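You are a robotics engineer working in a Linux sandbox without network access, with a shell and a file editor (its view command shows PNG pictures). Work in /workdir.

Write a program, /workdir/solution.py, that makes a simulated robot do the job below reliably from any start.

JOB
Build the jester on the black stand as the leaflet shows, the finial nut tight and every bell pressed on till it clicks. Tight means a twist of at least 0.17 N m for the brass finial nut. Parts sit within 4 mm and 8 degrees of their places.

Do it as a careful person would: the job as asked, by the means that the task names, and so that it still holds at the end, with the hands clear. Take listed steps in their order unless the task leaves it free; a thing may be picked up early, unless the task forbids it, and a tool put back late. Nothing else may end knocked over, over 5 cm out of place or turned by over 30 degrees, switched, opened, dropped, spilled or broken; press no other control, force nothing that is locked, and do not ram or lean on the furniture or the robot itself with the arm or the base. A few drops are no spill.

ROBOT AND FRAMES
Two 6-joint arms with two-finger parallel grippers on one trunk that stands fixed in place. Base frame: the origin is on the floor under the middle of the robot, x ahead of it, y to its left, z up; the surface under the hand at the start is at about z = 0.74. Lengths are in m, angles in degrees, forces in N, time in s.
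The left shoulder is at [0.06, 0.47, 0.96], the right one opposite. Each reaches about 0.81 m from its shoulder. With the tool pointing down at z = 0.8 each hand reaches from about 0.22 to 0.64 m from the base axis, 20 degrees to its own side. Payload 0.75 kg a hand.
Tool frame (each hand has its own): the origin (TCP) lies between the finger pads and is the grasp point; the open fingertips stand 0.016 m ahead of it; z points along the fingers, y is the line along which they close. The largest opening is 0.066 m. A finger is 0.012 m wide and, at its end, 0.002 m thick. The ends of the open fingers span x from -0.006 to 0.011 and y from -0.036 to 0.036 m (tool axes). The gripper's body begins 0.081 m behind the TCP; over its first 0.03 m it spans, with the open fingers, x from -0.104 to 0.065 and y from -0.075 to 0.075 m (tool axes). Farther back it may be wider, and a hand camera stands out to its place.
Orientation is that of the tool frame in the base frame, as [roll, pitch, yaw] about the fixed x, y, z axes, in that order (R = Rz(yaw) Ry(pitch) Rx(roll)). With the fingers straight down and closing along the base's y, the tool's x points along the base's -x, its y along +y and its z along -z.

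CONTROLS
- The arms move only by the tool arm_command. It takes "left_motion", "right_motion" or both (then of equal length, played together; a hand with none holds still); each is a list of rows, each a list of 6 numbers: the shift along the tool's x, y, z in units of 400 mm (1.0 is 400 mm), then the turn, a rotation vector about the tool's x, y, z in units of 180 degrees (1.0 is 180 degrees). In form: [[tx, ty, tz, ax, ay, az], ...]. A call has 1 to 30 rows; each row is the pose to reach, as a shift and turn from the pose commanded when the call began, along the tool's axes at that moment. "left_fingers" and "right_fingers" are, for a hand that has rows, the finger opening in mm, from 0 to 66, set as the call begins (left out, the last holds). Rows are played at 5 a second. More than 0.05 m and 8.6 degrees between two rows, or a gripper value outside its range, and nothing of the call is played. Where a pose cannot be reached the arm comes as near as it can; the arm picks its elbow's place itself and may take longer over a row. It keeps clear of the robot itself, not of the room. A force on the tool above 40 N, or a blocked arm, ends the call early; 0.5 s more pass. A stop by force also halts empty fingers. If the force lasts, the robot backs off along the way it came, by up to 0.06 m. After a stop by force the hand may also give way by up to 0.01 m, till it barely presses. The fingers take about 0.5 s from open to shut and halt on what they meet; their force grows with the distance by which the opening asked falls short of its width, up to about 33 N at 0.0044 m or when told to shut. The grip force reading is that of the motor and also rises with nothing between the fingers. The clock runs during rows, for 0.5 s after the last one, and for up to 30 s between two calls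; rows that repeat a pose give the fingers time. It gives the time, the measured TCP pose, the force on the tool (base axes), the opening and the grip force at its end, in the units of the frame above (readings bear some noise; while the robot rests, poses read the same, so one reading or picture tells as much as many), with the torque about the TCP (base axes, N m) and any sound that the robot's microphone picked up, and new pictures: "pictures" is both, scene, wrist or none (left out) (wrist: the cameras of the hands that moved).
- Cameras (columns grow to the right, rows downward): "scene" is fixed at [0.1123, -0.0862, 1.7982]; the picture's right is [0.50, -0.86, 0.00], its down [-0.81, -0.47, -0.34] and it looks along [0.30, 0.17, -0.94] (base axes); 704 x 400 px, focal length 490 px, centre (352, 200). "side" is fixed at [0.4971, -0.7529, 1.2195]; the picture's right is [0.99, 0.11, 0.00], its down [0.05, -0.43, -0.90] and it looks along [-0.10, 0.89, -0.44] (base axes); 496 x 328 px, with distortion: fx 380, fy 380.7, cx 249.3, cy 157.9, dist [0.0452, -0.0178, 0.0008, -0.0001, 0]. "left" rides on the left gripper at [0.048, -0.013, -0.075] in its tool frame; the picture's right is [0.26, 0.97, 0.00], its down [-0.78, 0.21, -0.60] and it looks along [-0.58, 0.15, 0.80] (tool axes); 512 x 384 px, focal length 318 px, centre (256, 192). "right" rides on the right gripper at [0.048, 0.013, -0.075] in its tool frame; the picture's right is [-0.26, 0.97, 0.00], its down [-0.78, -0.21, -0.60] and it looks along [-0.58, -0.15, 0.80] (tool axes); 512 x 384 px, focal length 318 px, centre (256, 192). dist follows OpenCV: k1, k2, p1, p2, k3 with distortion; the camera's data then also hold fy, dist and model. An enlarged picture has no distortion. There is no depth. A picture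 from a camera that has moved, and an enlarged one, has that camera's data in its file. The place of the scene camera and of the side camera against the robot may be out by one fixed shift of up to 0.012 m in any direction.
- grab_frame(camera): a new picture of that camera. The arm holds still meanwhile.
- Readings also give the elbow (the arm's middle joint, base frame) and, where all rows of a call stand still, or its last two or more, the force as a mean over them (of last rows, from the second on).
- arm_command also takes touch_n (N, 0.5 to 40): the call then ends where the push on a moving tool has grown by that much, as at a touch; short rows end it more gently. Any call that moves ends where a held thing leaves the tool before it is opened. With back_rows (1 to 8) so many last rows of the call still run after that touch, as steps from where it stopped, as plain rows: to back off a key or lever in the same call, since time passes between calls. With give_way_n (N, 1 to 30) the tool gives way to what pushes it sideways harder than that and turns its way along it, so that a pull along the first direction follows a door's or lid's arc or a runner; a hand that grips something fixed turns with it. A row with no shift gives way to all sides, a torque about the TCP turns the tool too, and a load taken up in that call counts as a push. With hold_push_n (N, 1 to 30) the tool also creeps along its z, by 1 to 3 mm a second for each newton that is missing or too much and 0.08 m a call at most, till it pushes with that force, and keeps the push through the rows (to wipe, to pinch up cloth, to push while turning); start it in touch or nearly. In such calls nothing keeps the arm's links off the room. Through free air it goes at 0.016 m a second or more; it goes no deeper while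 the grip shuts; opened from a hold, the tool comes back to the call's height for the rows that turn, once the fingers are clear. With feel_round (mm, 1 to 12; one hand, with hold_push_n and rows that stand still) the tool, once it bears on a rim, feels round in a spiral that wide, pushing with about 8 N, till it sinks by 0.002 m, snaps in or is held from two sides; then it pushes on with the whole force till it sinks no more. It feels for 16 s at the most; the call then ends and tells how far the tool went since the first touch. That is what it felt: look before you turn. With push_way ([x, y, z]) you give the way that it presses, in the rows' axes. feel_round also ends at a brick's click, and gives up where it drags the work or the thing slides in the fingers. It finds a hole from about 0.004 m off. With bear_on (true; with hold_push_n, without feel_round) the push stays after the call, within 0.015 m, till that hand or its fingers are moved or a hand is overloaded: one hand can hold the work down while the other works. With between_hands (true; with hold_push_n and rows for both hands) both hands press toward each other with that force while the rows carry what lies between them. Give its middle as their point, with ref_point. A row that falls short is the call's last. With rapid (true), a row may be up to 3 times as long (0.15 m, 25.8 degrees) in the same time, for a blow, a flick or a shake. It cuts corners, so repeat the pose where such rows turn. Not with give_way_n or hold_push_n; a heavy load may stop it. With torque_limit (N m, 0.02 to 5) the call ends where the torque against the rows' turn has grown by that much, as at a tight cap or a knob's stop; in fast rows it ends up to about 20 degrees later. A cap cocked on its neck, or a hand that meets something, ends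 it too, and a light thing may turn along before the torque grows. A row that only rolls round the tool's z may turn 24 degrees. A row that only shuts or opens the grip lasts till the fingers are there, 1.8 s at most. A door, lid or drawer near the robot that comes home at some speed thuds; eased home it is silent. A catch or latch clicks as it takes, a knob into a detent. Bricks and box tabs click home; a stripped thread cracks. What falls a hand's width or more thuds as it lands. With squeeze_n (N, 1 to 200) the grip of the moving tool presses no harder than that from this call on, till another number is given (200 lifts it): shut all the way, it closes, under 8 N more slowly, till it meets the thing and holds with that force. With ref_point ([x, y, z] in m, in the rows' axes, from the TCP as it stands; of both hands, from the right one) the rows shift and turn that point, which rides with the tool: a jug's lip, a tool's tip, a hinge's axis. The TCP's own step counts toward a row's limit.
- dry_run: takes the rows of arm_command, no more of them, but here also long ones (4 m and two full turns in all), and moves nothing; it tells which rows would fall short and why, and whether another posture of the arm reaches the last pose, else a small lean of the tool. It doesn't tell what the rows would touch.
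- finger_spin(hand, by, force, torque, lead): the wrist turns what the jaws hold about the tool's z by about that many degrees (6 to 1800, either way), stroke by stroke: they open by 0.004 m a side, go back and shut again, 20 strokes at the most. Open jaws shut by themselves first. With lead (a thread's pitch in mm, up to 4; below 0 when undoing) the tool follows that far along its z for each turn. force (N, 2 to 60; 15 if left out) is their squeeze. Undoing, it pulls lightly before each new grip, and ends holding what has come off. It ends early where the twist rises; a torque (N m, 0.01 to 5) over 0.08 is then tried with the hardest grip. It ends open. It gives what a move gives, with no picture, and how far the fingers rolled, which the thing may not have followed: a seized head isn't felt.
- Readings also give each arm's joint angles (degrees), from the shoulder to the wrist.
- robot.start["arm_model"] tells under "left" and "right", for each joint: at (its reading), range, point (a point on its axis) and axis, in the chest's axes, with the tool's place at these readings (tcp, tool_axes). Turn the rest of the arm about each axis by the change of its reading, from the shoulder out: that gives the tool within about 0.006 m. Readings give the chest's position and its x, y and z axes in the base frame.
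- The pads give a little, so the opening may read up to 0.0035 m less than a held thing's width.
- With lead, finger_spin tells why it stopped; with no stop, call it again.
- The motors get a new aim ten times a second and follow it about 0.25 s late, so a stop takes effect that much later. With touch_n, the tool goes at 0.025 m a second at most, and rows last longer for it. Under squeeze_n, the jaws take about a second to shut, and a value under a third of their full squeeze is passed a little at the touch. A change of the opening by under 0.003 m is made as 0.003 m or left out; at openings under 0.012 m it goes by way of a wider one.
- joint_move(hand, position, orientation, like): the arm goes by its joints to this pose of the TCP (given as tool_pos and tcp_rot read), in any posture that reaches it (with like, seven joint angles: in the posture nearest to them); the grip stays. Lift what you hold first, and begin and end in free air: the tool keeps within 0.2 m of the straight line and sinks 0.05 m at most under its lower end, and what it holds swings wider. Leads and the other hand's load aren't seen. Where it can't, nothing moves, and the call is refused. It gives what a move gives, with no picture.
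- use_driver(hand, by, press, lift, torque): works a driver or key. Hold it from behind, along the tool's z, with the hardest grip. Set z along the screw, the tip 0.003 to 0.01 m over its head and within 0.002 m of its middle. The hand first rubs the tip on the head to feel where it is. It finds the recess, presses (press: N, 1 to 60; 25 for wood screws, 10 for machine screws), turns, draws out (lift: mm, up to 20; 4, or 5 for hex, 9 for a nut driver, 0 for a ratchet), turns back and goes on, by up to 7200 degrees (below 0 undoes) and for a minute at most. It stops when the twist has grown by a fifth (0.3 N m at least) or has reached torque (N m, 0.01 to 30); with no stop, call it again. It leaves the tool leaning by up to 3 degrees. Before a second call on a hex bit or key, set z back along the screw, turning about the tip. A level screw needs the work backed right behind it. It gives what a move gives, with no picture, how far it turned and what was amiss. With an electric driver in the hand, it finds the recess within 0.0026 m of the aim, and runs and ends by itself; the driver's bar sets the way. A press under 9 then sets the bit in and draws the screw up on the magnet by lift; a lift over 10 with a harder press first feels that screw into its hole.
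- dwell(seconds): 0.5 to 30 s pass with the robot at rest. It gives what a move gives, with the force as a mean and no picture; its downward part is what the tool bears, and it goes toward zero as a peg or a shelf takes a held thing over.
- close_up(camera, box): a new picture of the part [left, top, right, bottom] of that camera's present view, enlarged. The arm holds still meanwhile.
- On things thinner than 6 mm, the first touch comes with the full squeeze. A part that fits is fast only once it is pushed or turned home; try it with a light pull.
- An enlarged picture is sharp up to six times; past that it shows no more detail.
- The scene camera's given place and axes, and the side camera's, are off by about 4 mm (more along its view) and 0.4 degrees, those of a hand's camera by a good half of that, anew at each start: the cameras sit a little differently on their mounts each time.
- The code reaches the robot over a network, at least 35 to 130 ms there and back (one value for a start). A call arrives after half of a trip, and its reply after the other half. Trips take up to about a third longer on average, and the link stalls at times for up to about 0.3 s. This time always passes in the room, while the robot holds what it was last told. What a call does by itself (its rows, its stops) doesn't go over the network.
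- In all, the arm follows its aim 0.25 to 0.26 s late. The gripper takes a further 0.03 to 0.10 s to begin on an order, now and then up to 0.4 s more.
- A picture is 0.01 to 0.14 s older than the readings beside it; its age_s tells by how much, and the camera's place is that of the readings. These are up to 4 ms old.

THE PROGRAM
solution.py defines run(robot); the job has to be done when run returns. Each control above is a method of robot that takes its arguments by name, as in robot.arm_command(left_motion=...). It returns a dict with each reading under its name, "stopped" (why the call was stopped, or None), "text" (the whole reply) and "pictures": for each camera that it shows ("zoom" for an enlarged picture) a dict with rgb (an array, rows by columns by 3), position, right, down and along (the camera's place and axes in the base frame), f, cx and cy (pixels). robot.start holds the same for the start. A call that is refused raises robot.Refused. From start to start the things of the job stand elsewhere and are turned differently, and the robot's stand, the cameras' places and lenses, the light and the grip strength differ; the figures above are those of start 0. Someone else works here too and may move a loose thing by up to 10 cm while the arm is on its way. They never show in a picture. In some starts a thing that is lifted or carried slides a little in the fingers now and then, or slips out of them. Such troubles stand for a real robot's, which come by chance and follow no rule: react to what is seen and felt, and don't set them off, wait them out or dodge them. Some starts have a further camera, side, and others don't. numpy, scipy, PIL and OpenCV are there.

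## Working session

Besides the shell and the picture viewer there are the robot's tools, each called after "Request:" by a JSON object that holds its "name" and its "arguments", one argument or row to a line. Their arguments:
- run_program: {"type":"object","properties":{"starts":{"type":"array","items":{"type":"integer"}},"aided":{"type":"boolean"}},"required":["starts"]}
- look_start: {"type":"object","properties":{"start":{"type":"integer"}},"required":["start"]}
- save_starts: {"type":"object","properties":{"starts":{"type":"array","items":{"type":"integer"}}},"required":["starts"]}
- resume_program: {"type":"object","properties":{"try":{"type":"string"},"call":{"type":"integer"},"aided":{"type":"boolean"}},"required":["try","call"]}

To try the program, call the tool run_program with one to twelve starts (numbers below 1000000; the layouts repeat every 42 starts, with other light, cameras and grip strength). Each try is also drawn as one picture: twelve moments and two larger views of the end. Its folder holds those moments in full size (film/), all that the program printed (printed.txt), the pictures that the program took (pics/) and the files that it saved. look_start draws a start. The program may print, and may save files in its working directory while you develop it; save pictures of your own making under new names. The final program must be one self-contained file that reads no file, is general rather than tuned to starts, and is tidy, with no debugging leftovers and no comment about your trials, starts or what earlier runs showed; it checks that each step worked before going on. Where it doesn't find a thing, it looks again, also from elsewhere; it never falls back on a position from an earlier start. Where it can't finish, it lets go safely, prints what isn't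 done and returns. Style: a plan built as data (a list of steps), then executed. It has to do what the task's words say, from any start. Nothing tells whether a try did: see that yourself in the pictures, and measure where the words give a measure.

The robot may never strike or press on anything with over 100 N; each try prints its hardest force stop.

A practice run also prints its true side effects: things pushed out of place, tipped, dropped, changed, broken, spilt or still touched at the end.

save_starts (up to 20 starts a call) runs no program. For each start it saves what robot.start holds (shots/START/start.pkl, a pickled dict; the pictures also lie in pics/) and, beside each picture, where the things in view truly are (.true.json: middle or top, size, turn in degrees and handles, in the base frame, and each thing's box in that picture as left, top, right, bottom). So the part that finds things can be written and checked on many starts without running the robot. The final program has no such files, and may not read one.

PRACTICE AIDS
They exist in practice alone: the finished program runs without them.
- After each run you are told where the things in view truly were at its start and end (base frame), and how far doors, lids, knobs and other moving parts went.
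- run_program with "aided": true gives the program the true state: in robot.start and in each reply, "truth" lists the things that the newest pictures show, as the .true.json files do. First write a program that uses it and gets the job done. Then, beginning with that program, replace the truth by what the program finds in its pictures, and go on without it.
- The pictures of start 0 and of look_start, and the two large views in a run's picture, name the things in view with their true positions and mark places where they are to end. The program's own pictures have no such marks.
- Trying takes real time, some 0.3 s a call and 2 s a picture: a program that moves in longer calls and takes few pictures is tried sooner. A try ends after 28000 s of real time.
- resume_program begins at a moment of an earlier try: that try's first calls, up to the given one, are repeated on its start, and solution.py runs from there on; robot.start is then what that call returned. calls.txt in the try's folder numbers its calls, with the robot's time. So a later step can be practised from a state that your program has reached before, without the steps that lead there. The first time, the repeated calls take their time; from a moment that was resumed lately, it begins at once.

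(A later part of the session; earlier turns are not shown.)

```bash
cd /workdir && cat src/d_*.py src/e_*.py
```

```text
# ---------------------------------------------------------------- pictures and the mat's grid

GRID_PITCH = 0.05
GRID_LINES = (np.array([-150.5, -100, -50, 0, 50, 100, 150.5]) * MM,
              np.r_[-390.8, np.arange(-350, 351, 50), 390.2] * MM)
MAT_COLOUR = np.array([110., 126., 126.])


def stated_pose(data):
    pose = axes(data['right'], data['down'], data['along'], data['position'])
    return frame(rotvec_of(pose), origin(pose))


def sample(image, uv):
    """Bilinear samples of an image at a stack of pixel places; nothing outside."""
    flat = np.clip(uv.reshape(-1, 2), -9, 9999).astype(np.float32)
    rows = np.resize(flat, (len(flat) // 1024 + 1, 1024, 2))
    values = cv2.remap(image, rows, None, cv2.INTER_LINEAR)
    return values.reshape((-1,) + image.shape[2:])[:len(flat)].reshape(uv.shape[:-1] + image.shape[2:])


def ramp(value, low, high):
    return np.clip((value - low) / (high - low), 0, 1)


def likenesses(colours):
    """For each paint, how well these colours go with it (0 to 1)."""
    if not colours.size:
        return np.zeros((len(PAINTS),) + colours.shape[:-1])
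    hue, depth, light = np.moveaxis(cv2.cvtColor(colours, cv2.COLOR_RGB2HSV), -1, 0)

    def tint(middle, half, least):
        return ramp(abs(wrapped(hue - middle, 360)), 1.5 * half, half) * ramp(depth, least - 0.12, least)

    pale = ramp(depth, 0.36, 0.26)
    return np.array([np.ones_like(hue), tint(272, 22, 0.3), tint(47, 14, 0.58), tint(353, 14, 0.42),
                     tint(148, 22, 0.42), pale * ramp(light, 95, 135), ramp(light, 110, 70),
                     tint(36, 13, 0.25) * ramp(depth, 0.75, 0.62), np.ones_like(hue)])


class Picture:
    """A picture with its camera's pose, which may be out by slack; its colours are balanced by gain."""

    def __init__(self, data, pose, gain=1., slack=0.4 * MM):
        self.data, self.pose, self.slack = data, pose, slack
        self.rgb = (data['rgb'] * gain).astype(np.float32)
        self.focal = data['f']
        self.centre = np.array([data['cx'], data['cy']]) - 0.5
        self.size = np.array(self.rgb.shape[1::-1])
        self.hands = []
        self.blurs = {}

    def blurred(self, stride):
        level = round(2 * np.log2(stride))
        if level not in self.blurs:
            self.blurs[level] = cv2.GaussianBlur(self.rgb, (0, 0), 0.6 * 2 ** (level / 2))
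        return self.blurs[level]

    def project(self, points):
        local = (points - origin(self.pose)) @ self.pose[:3, :3]
        return local[..., :2] / np.maximum(local[..., 2:], 1e-4) * self.focal + self.centre

    def shows(self, uv, margin=2):
        return ((uv > margin) & (uv < self.size - 1 - margin)).all(-1)

    def local_rays(self, uv):
        return np.concatenate([(uv - self.centre) / self.focal, np.ones(uv.shape[:-1] + (1,))], -1)

    def on_level(self, uv, height):
        return on_level(self.pose, self.local_rays(uv), height)

    def pixels(self, stride):
        rows, columns = np.mgrid[0:self.size[1]:stride, 0:self.size[0]:stride]
        return np.stack([columns.ravel(), rows.ravel()], -1)

    def covered(self, bodies):
        """The pixels that show any of the (shape, pose) bodies, with a small margin."""
        mask = np.zeros(self.rgb.shape[:2], np.uint8)
        for shape, pose in bodies:
            corners = carry(pose, shape.quads[:, 0])
            corners = corners[carry(inverse(self.pose), corners)[:, 2] > 5 * MM]
            if len(corners):
                cv2.fillConvexPoly(mask, cv2.convexHull(np.round(self.project(corners)).astype(np.int32)), 1)
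        return cv2.dilate(mask, np.ones((7, 7))) > 0

    def balance(self, places):
        """The gain that gives the mat its colour, if most of these places that are not hidden show it."""
        colours = sample(self.rgb, self.project(places))
        return MAT_COLOUR / np.median(colours[colours[:, 1] > 0.6 * np.percentile(colours[colours[:, 1] > 0, 1], 75)], 0)

    def ground(self):
        """+1 where the picture has the mat's colour, -1 where it has the table's."""
        red, green, blue = np.moveaxis(cv2.GaussianBlur(self.rgb, (0, 0), 1.5) + 1, -1, 0)
        mat = (red < 1.08 * blue) & (blue < 1.45 * red) & (green ** 2 > 0.95 * red * blue) & (abs(green - 125) < 55)
        wood = (red > 1.25 * blue) & (red < 2.1 * blue) & (green > 95)
        return mat.astype(np.float32) - wood

    def grid_points(self, reach):
        """Middles of the thin light lines on the mat, and the direction across each."""
        width = max(1.3, 0.0005 * self.focal / reach)
        light = cv2.GaussianBlur(np.log(self.rgb.sum(2) + 10), (0, 0), width)
        dy, dx = np.gradient(light)
        (dxy, dxx), dyy = np.gradient(dx), np.gradient(dy, axis=0)
        angle = 0.5 * np.arctan2(-2 * dxy, dyy - dxx)
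        split = np.hypot((dxx - dyy) / 2, dxy)
        curve = (dxx + dyy) / 2 - split - 1e-9
        offset = -(dx * np.cos(angle) + dy * np.sin(angle)) / curve
        on_mat = cv2.erode((self.ground() > 0).astype(np.uint8), np.ones((int(7 * width),) * 2), borderValue=0) > 0
        strength = -curve * width ** 2
        floor = max(0.007, 3 * np.median(abs(strength[on_mat]))) if on_mat.any() else 1
        rows, columns = np.nonzero(on_mat & (abs(offset) < 0.55) & (strength > floor) & (split > -0.3 * curve))
        across = np.stack([np.cos(angle[rows, columns]), np.sin(angle[rows, columns])], -1)
        return np.stack([columns, rows], -1) + across * offset[rows, columns, None], across


def on_level(pose, local_rays, height):
    """Where rays from a camera meet a level plane."""
    rays, start = swing(pose, local_rays), origin(pose)[..., None, :]
    return start + rays * (height - start[..., 2:]) / np.minimum(rays[..., 2:], -1e-3)


def box_sum(image, size):
    return cv2.boxFilter(image, -1, size, normalize=False, borderType=cv2.BORDER_CONSTANT)


def find_mat(pictures):
    """The mat's frame as a fixed camera shows it, and the share of the mat that is seen."""
    cell = 4 * MM
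    xs, ys = np.arange(0.15, 0.85, cell), np.arange(-0.8, 0.8, cell)
    ground = np.sign(sum(picture.ground() for picture in pictures))
    inner = tuple(int(n) | 1 for n in 2 * MAT_HALF[::-1] / cell)
    outer = tuple(n + 12 for n in inner)
    places = np.stack(np.broadcast_arrays(xs[:, None], ys, MAT_Z), -1)
    found = []
    for yaw in np.arange(-8, 8.1, 0.5) * DEG:
        turned = carry(turn(Z, yaw), places)
        plan = sample(ground, pictures[0].project(turned))
        inside = box_sum(plan, inner)
        score = 3 * inside - 2 * box_sum(plan, outer)
        best = np.unravel_index(score.argmax(), score.shape)
        found.append((score[best], frame(yaw * Z, turned[best]), inside[best] / np.prod(inner)))
    return max(found, key=lambda f: f[0])[1:]


def grid_guess(picture, rays, along, pose):
    """A first camera pose over the mat (in its frame) when the given one may be several degrees out."""
    tilts = np.arange(-6, 6.1, 2)
    poses = nudged(pose, lattice([0], [0], [-0.006, 0.006], tilts * DEG, tilts * DEG, np.arange(-12, 12.1, 1.5) * DEG))
    stride = len(rays) // 700 + 1
    rays, along = rays[::stride], along[::stride]
    run = abs(on_level(pose, along, 0) - on_level(pose, rays, 0))
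    family = np.stack([run[:, 0] < run[:, 1], run[:, 0] >= run[:, 1]], -1)
    waves = (np.exp(2j * np.pi / GRID_PITCH * on_level(poses, rays, 0)[..., :2]) * family).sum(1)
    best = abs(waves).sum(1).argmax()
    slides = (lattice([-1, 0, 1], [-1, 0, 1]) - np.angle(waves[best]) / (2 * np.pi)) * GRID_PITCH
    pixels = picture.pixels(4)
    places = on_level(poses[best], picture.local_rays(pixels), 0)[:, :2]
    inside = (abs(places + slides[:, None]) < MAT_HALF).all(-1)
    agreement = inside @ sample(picture.ground(), pixels) - 2000 * norm(slides, axis=1)
    return shift(np.r_[slides[agreement.argmax()], 0]) @ poses[best]


def locate_on_grid(picture, mat, covariance):
    """The camera's pose as the mat's grid shows it, with its covariance; None if the grid doesn't tell."""
    start = pose = inverse(mat) @ picture.pose
    uv, across = picture.grid_points(1.2 * pose[2, 3])
    near = norm(on_level(pose, picture.local_rays(uv), 0) - origin(pose), axis=1) < min(0.55, 3.5 * pose[2, 3])
    if near.sum() < 150:
        return None
    uv, across = uv[near], across[near]
    rays, along = picture.local_rays(uv), picture.local_rays(uv + across[:, ::-1] * [-1, 1])
    beside = picture.local_rays(uv + across)
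    if np.trace(covariance[3:, 3:]) > (1.2 * DEG) ** 2:
        pose = grid_guess(picture, rays, along, pose)
    prior = np.linalg.inv(100 * covariance)
    for tolerance in (6, 5, 4, 3, 2, 1.5, 1, 0.7, 0.5, 0.5):
        places = on_level(pose, rays, 0)
        run = abs(unit(on_level(pose, along, 0) - places))
        normals = np.where(run[:, :1] < run[:, 1:2], X, Y)
        offs = [places[:, k, None] - GRID_LINES[k] for k in (0, 1)]
        offs = np.stack([o[np.arange(len(o)), abs(o).argmin(1)] for o in offs], -1)
        pixel = abs(dot(on_level(pose, beside, 0) - places, normals)) + 1e-6
        misses = dot(offs, normals[:, :2]) / pixel
        arms = places - origin(pose)
        pushes = normals - Z * (dot(arms, normals) / arms[:, 2])[:, None]
        slope = np.hstack([pushes, np.cross(arms, pushes)]) / pixel[:, None]
        usable = (run[:, :2].min(1) < 0.3) & (abs(places[:, :2]) < MAT_HALF).all(1)
        weights = usable / (1 + (misses / tolerance) ** 2) ** 2 / 0.8 ** 2
        normal = slope.T @ (slope * weights[:, None]) + prior
        pose = nudged(pose, np.linalg.solve(normal, prior @ gap(pose, start) - slope.T @ (weights * misses)))
    if (usable & (abs(misses) < 0.8)).sum() < max(120, 0.4 * len(uv)):
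        return None
    to_room = np.kron(np.eye(2), mat[:3, :3])
    return mat @ pose, to_room @ np.linalg.inv(normal) @ to_room.T


# ---------------------------------------------------------------- fitting shapes to pictures

def nearest_faces(picture, bodies, uv):
    """Depth and paint of the nearest face of the (shape, pose) bodies at each pixel place."""
    depths, paints = np.full(len(uv), np.inf), np.full(len(uv), -1)
    for shape, pose in bodies if len(uv) else ():
        local = inverse(picture.pose) @ pose
        middle = carry(local, shape.middle)
        rays = picture.local_rays(uv)
        near = np.nonzero(norm(np.cross(unit(rays), middle), axis=1) < shape.radius)[0]
        if not len(near):
            continue
        quads, normals = carry(local, shape.quads), swing(local, shape.normals)
        heights = dot(quads.mean(1), normals)
        faces = np.nonzero((heights < 0) & (quads[..., 2].min(1) > MM))[0]
        corners = quads[faces, :, :2] / quads[faces, :, 2:]
        (left, top), (right, bottom), (u, v) = corners.min(1).T, corners.max(1).T, rays[near, :2].T[..., None]
        ray, face = np.nonzero((u > left) & (u < right) & (v > top) & (v < bottom))
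        ray, spokes, face = near[ray], corners[face] - rays[near[ray], None, :2], faces[face]
        ahead = np.roll(spokes, -1, 1)
        inside = (spokes[..., 0] * ahead[..., 1] < spokes[..., 1] * ahead[..., 0]).all(1)
        ray, face = ray[inside], face[inside]
        depth = heights[face] / np.minimum(dot(rays[ray], normals[face]), -1e-9)
        depth = np.clip(depth, quads[face, :, 2].min(1), quads[face, :, 2].max(1))
        np.minimum.at(depths, ray, depth)
        first = depth == depths[ray]
        paints[ray[first]] = shape.paints[face[first]]
    return depths, paints


class Edges:
    """Where a picture shows edges near those that a shape at a pose would have."""

    def __init__(self, picture, shape, pose, others, reach):
        eye = carry(inverse(pose), origin(picture.pose))
        facing = (dot(shape.normals, eye - shape.quads.mean(1)) > 0)[shape.sides]
        keep = np.nonzero(facing.any(1) & (shape.marked | ~facing.all(1)))[0]
        points = carry(pose, shape.points[keep])
        depth = (points - origin(picture.pose)) @ picture.pose[:3, 2]
        uv = picture.project(points)
        run = picture.project(points + swing(pose, shape.runs[keep])) - uv
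        across = unit(run[:, ::-1] * [-1, 1])
        outward = (facing[keep, :1].astype(int) - facing[keep, 1:]) * across * 0.1 * MM * picture.focal / depth[:, None]
        seen = picture.shows(uv, 3) & (depth > 0.02)
        bodies = [(shape, pose)] + others + picture.hands
        seen[seen] = nearest_faces(picture, bodies, (uv + outward)[seen])[0] > depth[seen] - 0.7 * MM
        keep, points, depth, self.uv, self.across = keep[seen], points[seen], depth[seen], uv[seen], across[seen]
        self.index = keep
        self.pixel = norm(eye - shape.middle) / picture.focal
        self.lengths = norm(run[seen], axis=1) * self.pixel

        stride = max(1., reach / self.pixel / 16, 0.12 * MM / self.pixel)
        self.step = stride * self.pixel
        half = int(reach / self.step) + 4
        lines = self.uv[:, None] + self.across[:, None] * np.arange(-half, half + 1)[:, None] * stride
        colours = sample(picture.blurred(stride), lines + np.multiply.outer([-0.4, 0, 0.4], run[seen, None])).mean(0)
        change = norm(colours[:, 2:] - colours[:, :-2], axis=-1)
        before, here, after = change[:, :-2], change[:, 1:-1], change[:, 2:]
        peaks = (here > before) & (here >= after) & picture.shows(lines[:, 2:-2], 2 * stride)
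        self.places = (np.arange(2 - half, half - 1) + peaks * (after - before)
                       / np.maximum(4 * here - 2 * before - 2 * after, 1e-6)) * self.step
        logs = np.log(colours + 12)
        contrast = ((logs[:, 3:-1] - logs[:, 1:-3]) ** 2).sum(-1)
        floor = 0.07 ** 2 + 20 * (np.percentile(contrast, 30) if contrast.size else 0)
        self.strengths = peaks * contrast ** 2 / (contrast ** 2 + min(floor, 0.2 ** 2) ** 2)
        paints = np.where(facing[keep], shape.paints[shape.sides[keep]], ANY)
        likeness = likenesses(colours)
        rows = np.arange(len(keep))
        for side, part in enumerate((slice(0, -4), slice(4, None))):
            own, other = paints[:, side], paints[:, 1 - side]
            self.strengths *= 0.1 + 0.9 * likeness[own, rows, part]
            self.strengths *= 1 - 0.6 * likeness[other, rows, part] * ((own != other) & (other != ANY))[:, None]

        lateral = np.c_[self.across, -dot(self.across, picture.local_rays(self.uv)[:, :2])]
        pushes = swing(picture.pose, lateral) * (self.pixel * picture.focal / depth)[:, None]
        self.slopes = np.hstack([pushes, np.cross(points - origin(pose), pushes)])

    def support(self, moves, blur):
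        """The length of edge that is borne out after each of many sets of moves across the edges."""
        if not len(self.uv):
            return np.zeros(len(moves))
        width = max(0.7, blur / self.step)
        field = np.minimum(gaussian_filter1d(self.strengths, width, mode='constant') * 2.5 * width, 1)
        field = np.pad(field, ((0, 0), (1, 1)))
        columns = np.clip(np.round(moves / self.step).astype(int) + field.shape[1] // 2, 0, field.shape[1] - 1)
        return field[np.arange(len(field)), columns] @ self.lengths

    def pulls(self, moves, blur):
        """How well each edge is borne out after these moves, and how much farther it should go."""
        misses = self.places - moves[:, None]
        shares = self.strengths * np.exp(-0.5 * misses ** 2 / (blur ** 2 + (0.6 * self.step) ** 2))
        total = shares.sum(1)
        return np.minimum(total, 1), (shares * misses).sum(1) / (total + 1e-9)


@dataclass
class Fit:
    pose: np.ndarray
    covariance: np.ndarray
    share: float
    length: float


def fit(shape, pose, freedom, pictures, others=(), rounds=3):
    """The pose that best suits the pictures' edges; freedom's rows are the likely steps away from the given one."""
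    size = len(freedom)
    state, slips = np.zeros(size), np.zeros((len(pictures), 2))
    span = np.sqrt(((freedom[:, None, :3] + np.cross(freedom[:, None, 3:], swing(pose, shape.skin[::20]))) ** 2)
                   .sum(0).max(1).mean())
    reach = np.clip(2.5 * span, 1.5 * MM, 14 * MM)
    for stage in range(rounds):
        views = [Edges(picture, shape, pose, list(others), reach) for picture in pictures]
        slopes = []
        for k, (view, picture) in enumerate(zip(views, pictures)):
            slopes.append(np.zeros((len(view.uv), size + slips.size)))
            slopes[k][:, :size] = view.slopes @ freedom.T
            slopes[k][:, size + 2 * k:size + 2 * k + 2] = view.across * picture.slack
        step = np.r_[np.zeros(size), slips.ravel()]
        if stage == 0 and span > MM:
            draws = np.random.default_rng(0).normal(size=(min(800, 10 * 3 ** size), size))
            for scale in (1.1, 0.45, 0.2):
                trials = step[:size] + np.r_[[0 * state], draws] * scale
                marks = sum(v.support(trials @ s[:, :size].T, span * scale / 4) for v, s in zip(views, slopes))
                step[:size] = trials[np.argmax((marks + 1e-9) * np.exp(-0.01 * (trials ** 2).sum(1)))]
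        for blur in np.geomspace(reach / 5, max(reach / 14, 0.2 * MM), 6):
            normal, pull = np.eye(len(step)), -step - np.r_[state, 0 * slips.ravel()]
            length = 0.
            for view, slope in zip(views, slopes):
                borne, misses = view.pulls(slope @ step, blur)
                length += borne @ view.lengths
                weights = borne * view.lengths / (2 * MM) / (blur ** 2 + (0.6 * view.step) ** 2)
                normal, pull = normal + slope.T @ (slope * weights[:, None]), pull + slope.T @ (weights * misses)
            step += np.linalg.solve(normal, pull)
        pose, state, slips = nudged(pose, step[:size] @ freedom), state + step[:size], step[size:]
        reach = max(reach / 3, 1.2 * MM)
    covariance = freedom.T @ np.linalg.inv(normal)[:size, :size] @ freedom
    return Fit(pose, covariance, length / (sum(view.lengths.sum() for view in views) + 5 * MM), length)


def free(metres, degrees, pose=np.eye(4), about=(0, 0, 0)):
    """Likely steps: along and about a frame's axes, the turns centred this far from the fitted origin."""
    ways = pose[:3, :3].T
    steps = np.block([[ways, np.zeros((3, 3))], [np.cross(about, ways), ways]])
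    sizes = np.r_[np.broadcast_to(metres, 3), np.broadcast_to(degrees, 3) * DEG]
    return (steps * sizes[:, None])[sizes > 0]
```

```bash
cd /workdir && cat src/f_*.py src/g_*.py
```

```text
# ---------------------------------------------------------------- driving an arm

STIFFNESS = np.array([160, 250, 230, 75, 75, 10])


class Arm:
    """Moves one arm along joint paths, making up for the friction in its joints."""

    def __init__(self, robot, side):
        self.robot, self.side = robot, side
        start = robot.start
        mount = inverse(self.read_pose(start)) @ stated_pose(start['pictures'][side])
        self.chain = Chain(start['arm_model'][side], np.round(start['chest position'], 3), mount)
        self.held = self.grip = None
        self.heard = ''
        self.note(start)
        self.aim = self.q
        self.lag = np.zeros(6)
        self.bias = np.zeros((2, 6))
        self.forward = np.ones(6, int)
        self.gain = np.ones(3)
        self.sightings = []

    def read_pose(self, reply):
        angles = Rotation.from_euler('xyz', reply[self.side + '_tcp_rot'], degrees=True)
        return frame(angles.as_rotvec(), reply[self.side + '_tool_pos'])

    def note(self, reply):
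        self.reply = reply
        self.q = self.chain.read_joints(self.read_pose(reply))
        self.width = reply[self.side + '_gripper_width']
        self.force = np.array(reply.get(self.side + '_mean force', reply[self.side + '_force']))
        self.wrench = np.r_[self.force, reply[self.side + '_torque']]
        self.heard += str(reply.get('heard', ''))
        if self.held:
            self.held.pose = self.pose @ self.grip

    @property
    def pose(self):
        return self.chain.tool(self.q)

    def take_aim(self):
        """Commands the aim outright: rows only add to the commanded pose, which a row that falls short changes."""
        pose = self.chain.tool(self.aim, true=False)
        self.note(self.robot.joint_move(
            hand=self.side, position=origin(pose).tolist(), like=self.reply[self.side + '_joint angles'],
            orientation=Rotation.from_matrix(pose[:3, :3]).as_euler('xyz', degrees=True).tolist()))

    def play(self, aims, opening=None, **options):
        """Sends joint aims as rows."""
        aims = self.paced([self.aim] + list(aims), 0.045, 8 * DEG)
        if opening is not None:
            options[self.side + '_fingers'] = float(np.clip(opening / MM, 0, 66))
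        for first in range(0, len(aims), 30):
            batch = aims[first:first + 30]
            moves = inverse(self.chain.tool(self.aim, true=False)) @ self.chain.tool(batch, true=False)
            options[self.side + '_motion'] = np.hstack([origin(moves) / 0.4, rotvec_of(moves) / np.pi]).tolist()
            self.note(self.robot.arm_command(**options))
            self.aim = batch[-1]
            if self.reply['stopped']:
                self.aim, self.lag = self.q, np.zeros(6)
                raise Setback('the %s arm was stopped: %s' % (self.side, self.reply['stopped']))

    def paced(self, path, length, angle):
        """The path after its first point, in steps no longer than given."""
        steps = []
        for a, b in zip(path, path[1:]):
            poses = self.chain.tool(np.linspace(a, b, 9))
            pieces = 8 * gap(poses[:-1], poses[1:])
            count = max(norm(pieces[:, :3], axis=1).max() / length, norm(pieces[:, 3:], axis=1).max() / angle,
                        abs(b - a).max() / angle)
            steps.extend(np.linspace(a, b, int(count) + 2)[1:])
        return np.array(steps)

    def dead_band(self, q):
        """How far the aim leads each joint when it turns backward, and when it turns forward."""
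        frames = self.chain.frames(q)
        load = norm(((origin(frames[3]) + origin(frames[6])) / 2 - self.chain.shoulder)[:2])
        return np.array([[-0.16, -0.9 - 3.1 * load, -0.75, -0.2, -0.18, -0.2],
                         [0.16, -0.17, -0.05, 0.2, 0.18, 0.2]]) * DEG + self.bias

    @property
    def goal(self):
        """The joint angles last asked for."""
        return self.aim - self.lag

    def led(self, path):
        """Aims that make the joints follow the path in spite of their friction, and not creep where they rest."""
        aims, last, rested = [], self.goal, 0
        for q in path:
            rested, band = np.where(abs(q - last) > 1e-5, 0, rested + 1), self.dead_band(q)
            self.forward = np.where(rested, self.forward, q > last)
            self.lag = np.select([rested == 0, rested > 3], [band[self.forward, range(6)], band.mean(0)], self.lag)
            aims.append(q + self.lag)
            last = q
        return aims

    def follow(self, path, pace=0.04, **options):
        """Goes through the joint angles of the path, slowing down at each."""
        steps, last = [], self.goal
        for q in path:
            leg = np.r_[[last], self.paced([last, q], pace, 7 * DEG)]
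            steps += list(leg[1:-1]) + [q + share * (leg[-2] - q) for share in (0.4, 0.1, 0)]
            last = q
        return self.play(self.led(steps + [last] * 2), **options)

    def line(self, end, count=4):
        """Joint angles along the straight way from the pose last asked for, as far as the joints allow."""
        start = self.chain.tool(self.goal)
        path = self.chain.joints(nudged(start, np.linspace(0, 1, count + 1)[1:, None] * gap(start, end)))
        return np.clip(path, JOINT_LIMITS[0] - 4 * DEG, JOINT_LIMITS[1] + 4 * DEG)

    def glide(self, end, pace=0.005, **options):
        path = self.line(end, int(norm(origin(end - self.chain.tool(self.goal))) / pace) + 2)
        easing = [path[-1] + share * (path[-2] - path[-1]) for share in (0.4, 0.1, 0)]
        return self.play(self.led(list(path[:-1]) + easing), **options)

    def slide(self, by, pace=0.005, **options):
        return self.glide(shift(by) @ self.chain.tool(self.goal), pace, **options)

    def fingers(self, opening, rows=4, **options):
        """Stays where it is, pushing on nothing, and sets the fingers."""
        self.lag = self.dead_band(self.q).mean(0)
        self.play([self.q + self.lag] * rows, opening, **options)

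    def ease(self):
        self.fingers(None, 2)

    def top_up(self, pose):
        """Makes up for what the joints have stayed short of a pose."""
        if norm(carry(self.pose, FINGERTIP) - carry(pose, FINGERTIP)) > 0.7 * MM:
            short = self.goal - self.q
            self.lag = self.lag + short * ((short > 0) == self.forward)
            self.play([self.q + short + self.lag] * 2)

    def exert(self, q, point, forces):
        """Aims so far beyond a posture that a point of the tool, if held there, exerts these forces in turn."""
        lags = self.dead_band(q)[self.forward, range(6)] + forces @ self.chain.jacobian(q, point)[:3] / STIFFNESS
        self.lag = lags[-1]
        self.play(q + lags)

    def learn(self, q):
        """Corrects the dead band by how far the free arm has stopped from a posture."""
        self.bias[self.forward, range(6)] += np.clip(0.6 * (q - self.q), -0.3 * DEG, 0.3 * DEG)

    def settle(self, pose, way, point=FINGERTIP, within=0.4 * MM, tries=5):
        """Closes in on a pose, each joint turning as it will further along the way, till a point is in line."""
        q, onward = self.chain.joints(shift([0 * way, 8 * MM * way]) @ pose)
        if leeway(q) < -4 * DEG:
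            raise Setback('the %s arm does not reach there' % self.side)
        least = np.array([0.3, 0.3, 0.4, 0.7, 0.7, 0.8]) * DEG
        run_up = np.where(onward < q - 1e-6, -1, 1) * np.maximum(abs(onward - q), least)
        for _ in range(tries):
            start = list(self.paced([self.goal, q - 1.3 * run_up], 0.008, 4 * DEG))
            self.play(self.led(start + [q - run_up * share for share in (1.3, 1, 0.6, 0.3, 0.12, 0.03, 0, 0)]))
            self.learn(q)
            miss = carry(self.pose, point) - carry(pose, point)
            if norm(np.cross(miss, way)) < within and abs(miss @ way) < 3 * within:
                break
        return miss

    def bodies(self, q=None, width=None):
        """The shapes of the fingers, the palm and the forearm, each with its pose."""
        frames = self.chain.frames(self.q if q is None else q)
        half = (self.width if width is None else width) / 2
        return ([(FINGERS[side], frames[6] @ shift(side * half * Y)) for side in FINGERS]
                + [(PALM, frames[6]), (FOREARM, frames[3] @ shift(-self.chain.fore * X))])


# ---------------------------------------------------------------- the bench: what is where, and free ways

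class Room:
    """What one arm has to keep clear of."""

    def __init__(self, bench, arm, bodies=None):
        self.bench, self.arm = bench, arm
        bodies = bodies or bench.bodies(arm.held) + bench.other(arm).bodies()
        skins = np.concatenate([carry(pose, shape.skin) for shape, pose in bodies])
        self.tree = cKDTree(skins, balanced_tree=False, compact_nodes=False)

    def room_for(self, points):
        distances = self.tree.query(points, eps=0.15, distance_upper_bound=0.045)[0]
        return np.minimum(distances, points[..., 2] - self.bench.floor(points)).min(-1)

    def clearance(self, q, width, laden=False):
        """The least distance between the arm and anything else, for each of a stack of postures."""
        margins = (0, 0, 8 * MM, 18 * MM)
        rooms = [self.room_for(carry(pose, shape.skin)) - margin
                 for (shape, pose), margin in zip(self.arm.bodies(q, width), margins)]
        if laden and self.arm.held:
            load = thinned(self.arm.held.kind.shape.skin, 5 * MM)
            rooms.append(self.room_for(carry(self.arm.chain.tool(q) @ self.arm.grip, load)))
        return np.minimum(np.min(rooms, 0), 0.03)

    def route(self, goal):
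        """A joint path to the goal that keeps well clear, except near its ends."""
        arm, chain, start, width = self.arm, self.arm.chain, self.arm.goal, self.arm.width
        ends = np.array([start, goal])
        end_rooms = self.clearance(ends, width, True) - 1.5 * MM

        def moved(q, level=0., drawn_in=0., back=0.):
            pose = chain.tool(q, true=False) @ shift(-back * Z)
            inward = unit((chain.shoulder - origin(pose)) * [1, 1, 0])
            lifted = shift(max(level - pose[2, 3], 0) * Z + drawn_in * inward) @ pose
            return np.clip(chain.read_joints(lifted), *JOINT_LIMITS)

        @functools.lru_cache(None)
        def is_free(a, b, margin):
            steps = arm.paced(np.array([a, b]), 0.015, 5 * DEG)
            for some in (steps[::-5], steps):
                travelled = abs((some[:, None] - ends) * [0.5, 0.5, 0.35, 0.15, 0.2, 0.03]).max(-1)
                if (self.clearance(some, width, True) < np.minimum(margin, (end_rooms + 0.25 * travelled).min(1))).any():
                    return False
            return True

        for backs, margin in itertools.product([(0, 0), (0.1, 0.1), (0, 0.1), (0.1, 0)], (0.022, 0.008)):
            leaving, arriving = ([q] + [moved(q, back=back)] * (back > 0) for q, back in zip(ends, backs))
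            for drawn_in, level in itertools.product((0, 0.08, 0.2), (0.83, 0.88, 0.94, 1, 1.06, 1.14)):
                up, first, last, down = (moved(leaving[-1], level), moved(leaving[-1], level, drawn_in),
                                         moved(arriving[-1], level, drawn_in), moved(arriving[-1], level))
                for middle in ([], [first], [last], [first, last], [up, first, last, down]):
                    path = leaving + middle + arriving[::-1]
                    if all(is_free(tuple(a), tuple(b), margin) for a, b in zip(path, path[1:])):
                        return path[1:]
        raise Setback('the %s arm has no free way' % arm.side)


class Bench:
    """The robot, and all that is known of the things before it."""

    def __init__(self, robot):
        self.robot = robot
        self.arms = [Arm(robot, side) for side in ('left', 'right')]
        self.mat = np.eye(4)
        self.things, self.phantoms = [], []
        self.setbacks, self.dice = 0, np.random.default_rng(0)

    def whims(self, count):
        """Random costs that grow with the setbacks of the present job, so that a new try is made in a new way."""
        return 1.2 * self.setbacks * self.dice.random(count)

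    def other(self, arm):
        return self.arms[arm is self.arms[0]]

    def nearest_arm(self, point):
        return min(self.arms, key=lambda arm: norm(point - arm.chain.shoulder))

    def those(self, kind):
        return [thing for thing in self.things if thing.kind is kind]

    def misses(self, kind):
        return len(self.those(kind)) < STOCK.count(kind)

    def forget(self, thing):
        self.things.remove(thing)
        self.phantoms.append(thing)
        raise Setback('the %s is not where it was' % thing.kind.name)

    def move(self, thing, pose):
        """Notes a thing's new pose; what is fitted on it goes along."""
        for other in self.things:
            if other.host is thing:
                self.move(other, pose @ inverse(thing.pose) @ other.pose)
        thing.pose = pose

    def bodies(self, *without):
        return [thing.body for thing in self.things if thing not in without]

    def on_mat(self, points, margin=0.):
        return (abs(carry(inverse(self.mat), points)[..., :2]) < MAT_HALF - margin).all(-1)

    def floor(self, points):
        """The height of the arms' feet, of the robot's own bench, of the mat or of the table."""
        x, y = points[..., 0], abs(points[..., 1]) - self.arms[0].chain.shoulder[1]
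        return np.select([(x < 0.16) & (abs(y) < 0.095), x < 0.185, self.on_mat(points, -2 * MM)],
                         [1., 0.835, MAT_Z], TABLE_Z)

    def travel(self, arm, goal, opening=None):
        arm.follow(Room(self, arm).route(goal), 0.03 if arm.held else 0.04)
        if opening and abs(opening - arm.width) > 3 * MM:
            arm.fingers(opening)
        arm.take_aim()

    def make_way_for(self, arm):
        if not self.other(arm).held:
            self.park(self.other(arm))

    def park(self, arm):
        posture = np.array([np.copysign(35, arm.chain.shoulder[1]), -20, 105, 0, 85, 0]) * DEG
        if abs(arm.goal - posture).max() > 5 * DEG:
            self.travel(arm, posture)

    def shoot(self, arm, point=None, radius=None):
        """A picture from the hand's camera, enlarged to so much round a point if one is given."""
        chain = arm.chain
        if point is None:
            data = self.robot.grab_frame(camera=arm.side)['pictures'][arm.side]
        else:
            whole = Picture(self.robot.start['pictures'][arm.side], arm.pose @ chain.lens)
            half = np.clip(radius * whole.focal / norm(point - origin(whole.pose)) / whole.size[1], 1 / 12, 0.5)
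            half = np.round(half * 128) / 128 * whole.size
            middle = np.clip(np.round(whole.project(point)), half, whole.size - half)
            box = np.r_[middle - half, middle + half].astype(int).tolist()
            data = self.robot.close_up(camera=arm.side, box=box)['pictures']['zoom']
        arm.q = chain.read_joints(stated_pose(data) @ inverse(chain.mount))
        picture = Picture(data, arm.pose @ chain.lens, arm.gain)
        picture.hands = arm.bodies()[:2] + self.other(arm).bodies()
        return picture

    def sight_grid(self, arm):
        """Takes a whole picture and improves the arm's calibration by the grid in it."""
        chain, picture = arm.chain, self.shoot(arm)
        slope = chain.predict(arm.q)[1]
        expected = slope @ chain.covariance @ slope.T + READING_NOISE
        seen = locate_on_grid(picture, self.mat, expected)
        if seen:
            off = gap(picture.pose, seen[0])
            if off @ np.linalg.solve(expected + seen[1], off) < 150:
                arm.sightings.append((arm.q, *seen))
                chain.calibrate(arm.sightings)
                picture.pose = arm.pose @ chain.lens
        return picture

    def overlook(self, arm, point, roll, height=0.33):
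        """Brings the camera high over a point, as nearly as it can, the wrist rolled so far."""
        heading, tilt = lattice(range(-180, 180, 15), range(0, 41, 5)).T * DEG
        poses = tool_axes(heading + azimuth(point - arm.chain.shoulder), tilt, heading + roll)
        cameras = poses @ arm.chain.lens
        sights = swing(cameras, unit([0, -0.1, 1]))
        q = arm.chain.joints(shift(point + sights * height / sights[:, 2:] - origin(cameras)) @ poses)
        self.travel(arm, q[np.argmin(strain(q) + (np.arccos(-sights[:, 2]) / (20 * DEG)) ** 2)], FULLY_OPEN)

    def vantages(self, arm, point, distance, way):
        """Postures from which the camera looks at a point, the best for looking along the way first."""
        heading, tilt, roll = lattice(range(-180, 180, 20), range(0, 61, 10), range(-135, 181, 45)).T * DEG
        poses = tool_axes(heading + azimuth(point - arm.chain.shoulder), tilt, roll)
        sight = distance * unit([0, -0.33, 1])
        poses = shift(point - carry(poses @ arm.chain.lens, sight)) @ poses
        q = arm.chain.joints(poses)
        astray = np.arccos(np.clip(swing(poses @ arm.chain.lens, unit(sight)) @ unit(way), -1, 1))
        costs = strain(q) + (astray / (18 * DEG)) ** 2 + 0.1 * norm(q - arm.goal, axis=1) + self.whims(len(q))
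        order = np.argsort(costs)[:min(60, np.isfinite(costs).sum())]
        return q[order], costs[order]

    def view(self, arm, thing, way, point, radius):
        """Brings the camera to where it sees so much of a thing round a point; takes a whole and a close picture."""
        probes = carry(thing.pose, thing.kind.shape.skin)
        probes = probes[norm(probes - point, axis=1) < radius]
        probes = probes[::len(probes) // 40 + 1]
        room, options = Room(self, arm), []
        for farther in (0, 0.05, 0.11):
            for q, cost in zip(*self.vantages(arm, point, 0.14 + radius + farther, way)):
                cost += 12 * farther
                if options and cost > min(option[0] for option in options):
                    break
                if room.clearance(q, FULLY_OPEN) > 0.012:
                    camera = Picture(self.robot.start['pictures'][arm.side], arm.chain.predict(q)[0])
                    depths = nearest_faces(camera, self.bodies(thing), camera.project(probes))[0]
                    options.append((cost + 15 * np.mean(depths < carry(inverse(camera.pose), probes)[:, 2] - 0.01), q))
        if not options:
            raise Setback('the %s camera cannot get a view of the %s' % (arm.side, thing.kind.name))
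        self.travel(arm, min(options, key=lambda option: option[0])[1], FULLY_OPEN)
        return self.sight_grid(arm), self.shoot(arm, point, radius)

    def views(self, arm, thing, tilt=35, point=None, radius=None):
        """The whole and the close pictures of a thing from two sides."""
        point = thing.middle if point is None else point
        radius = radius or thing.kind.shape.radius + 10 * MM
        self.make_way_for(arm)
        ways = swing(tool_axes(azimuth(point - arm.chain.shoulder) + np.array([-48, 48]) * DEG, tilt * DEG), Z)
        return tuple(zip(*[self.view(arm, thing, way, point, radius) for way in ways]))

    def refit(self, thing, freedom, pictures):
        return fit(*thing.body, freedom, pictures, self.bodies(thing))
```

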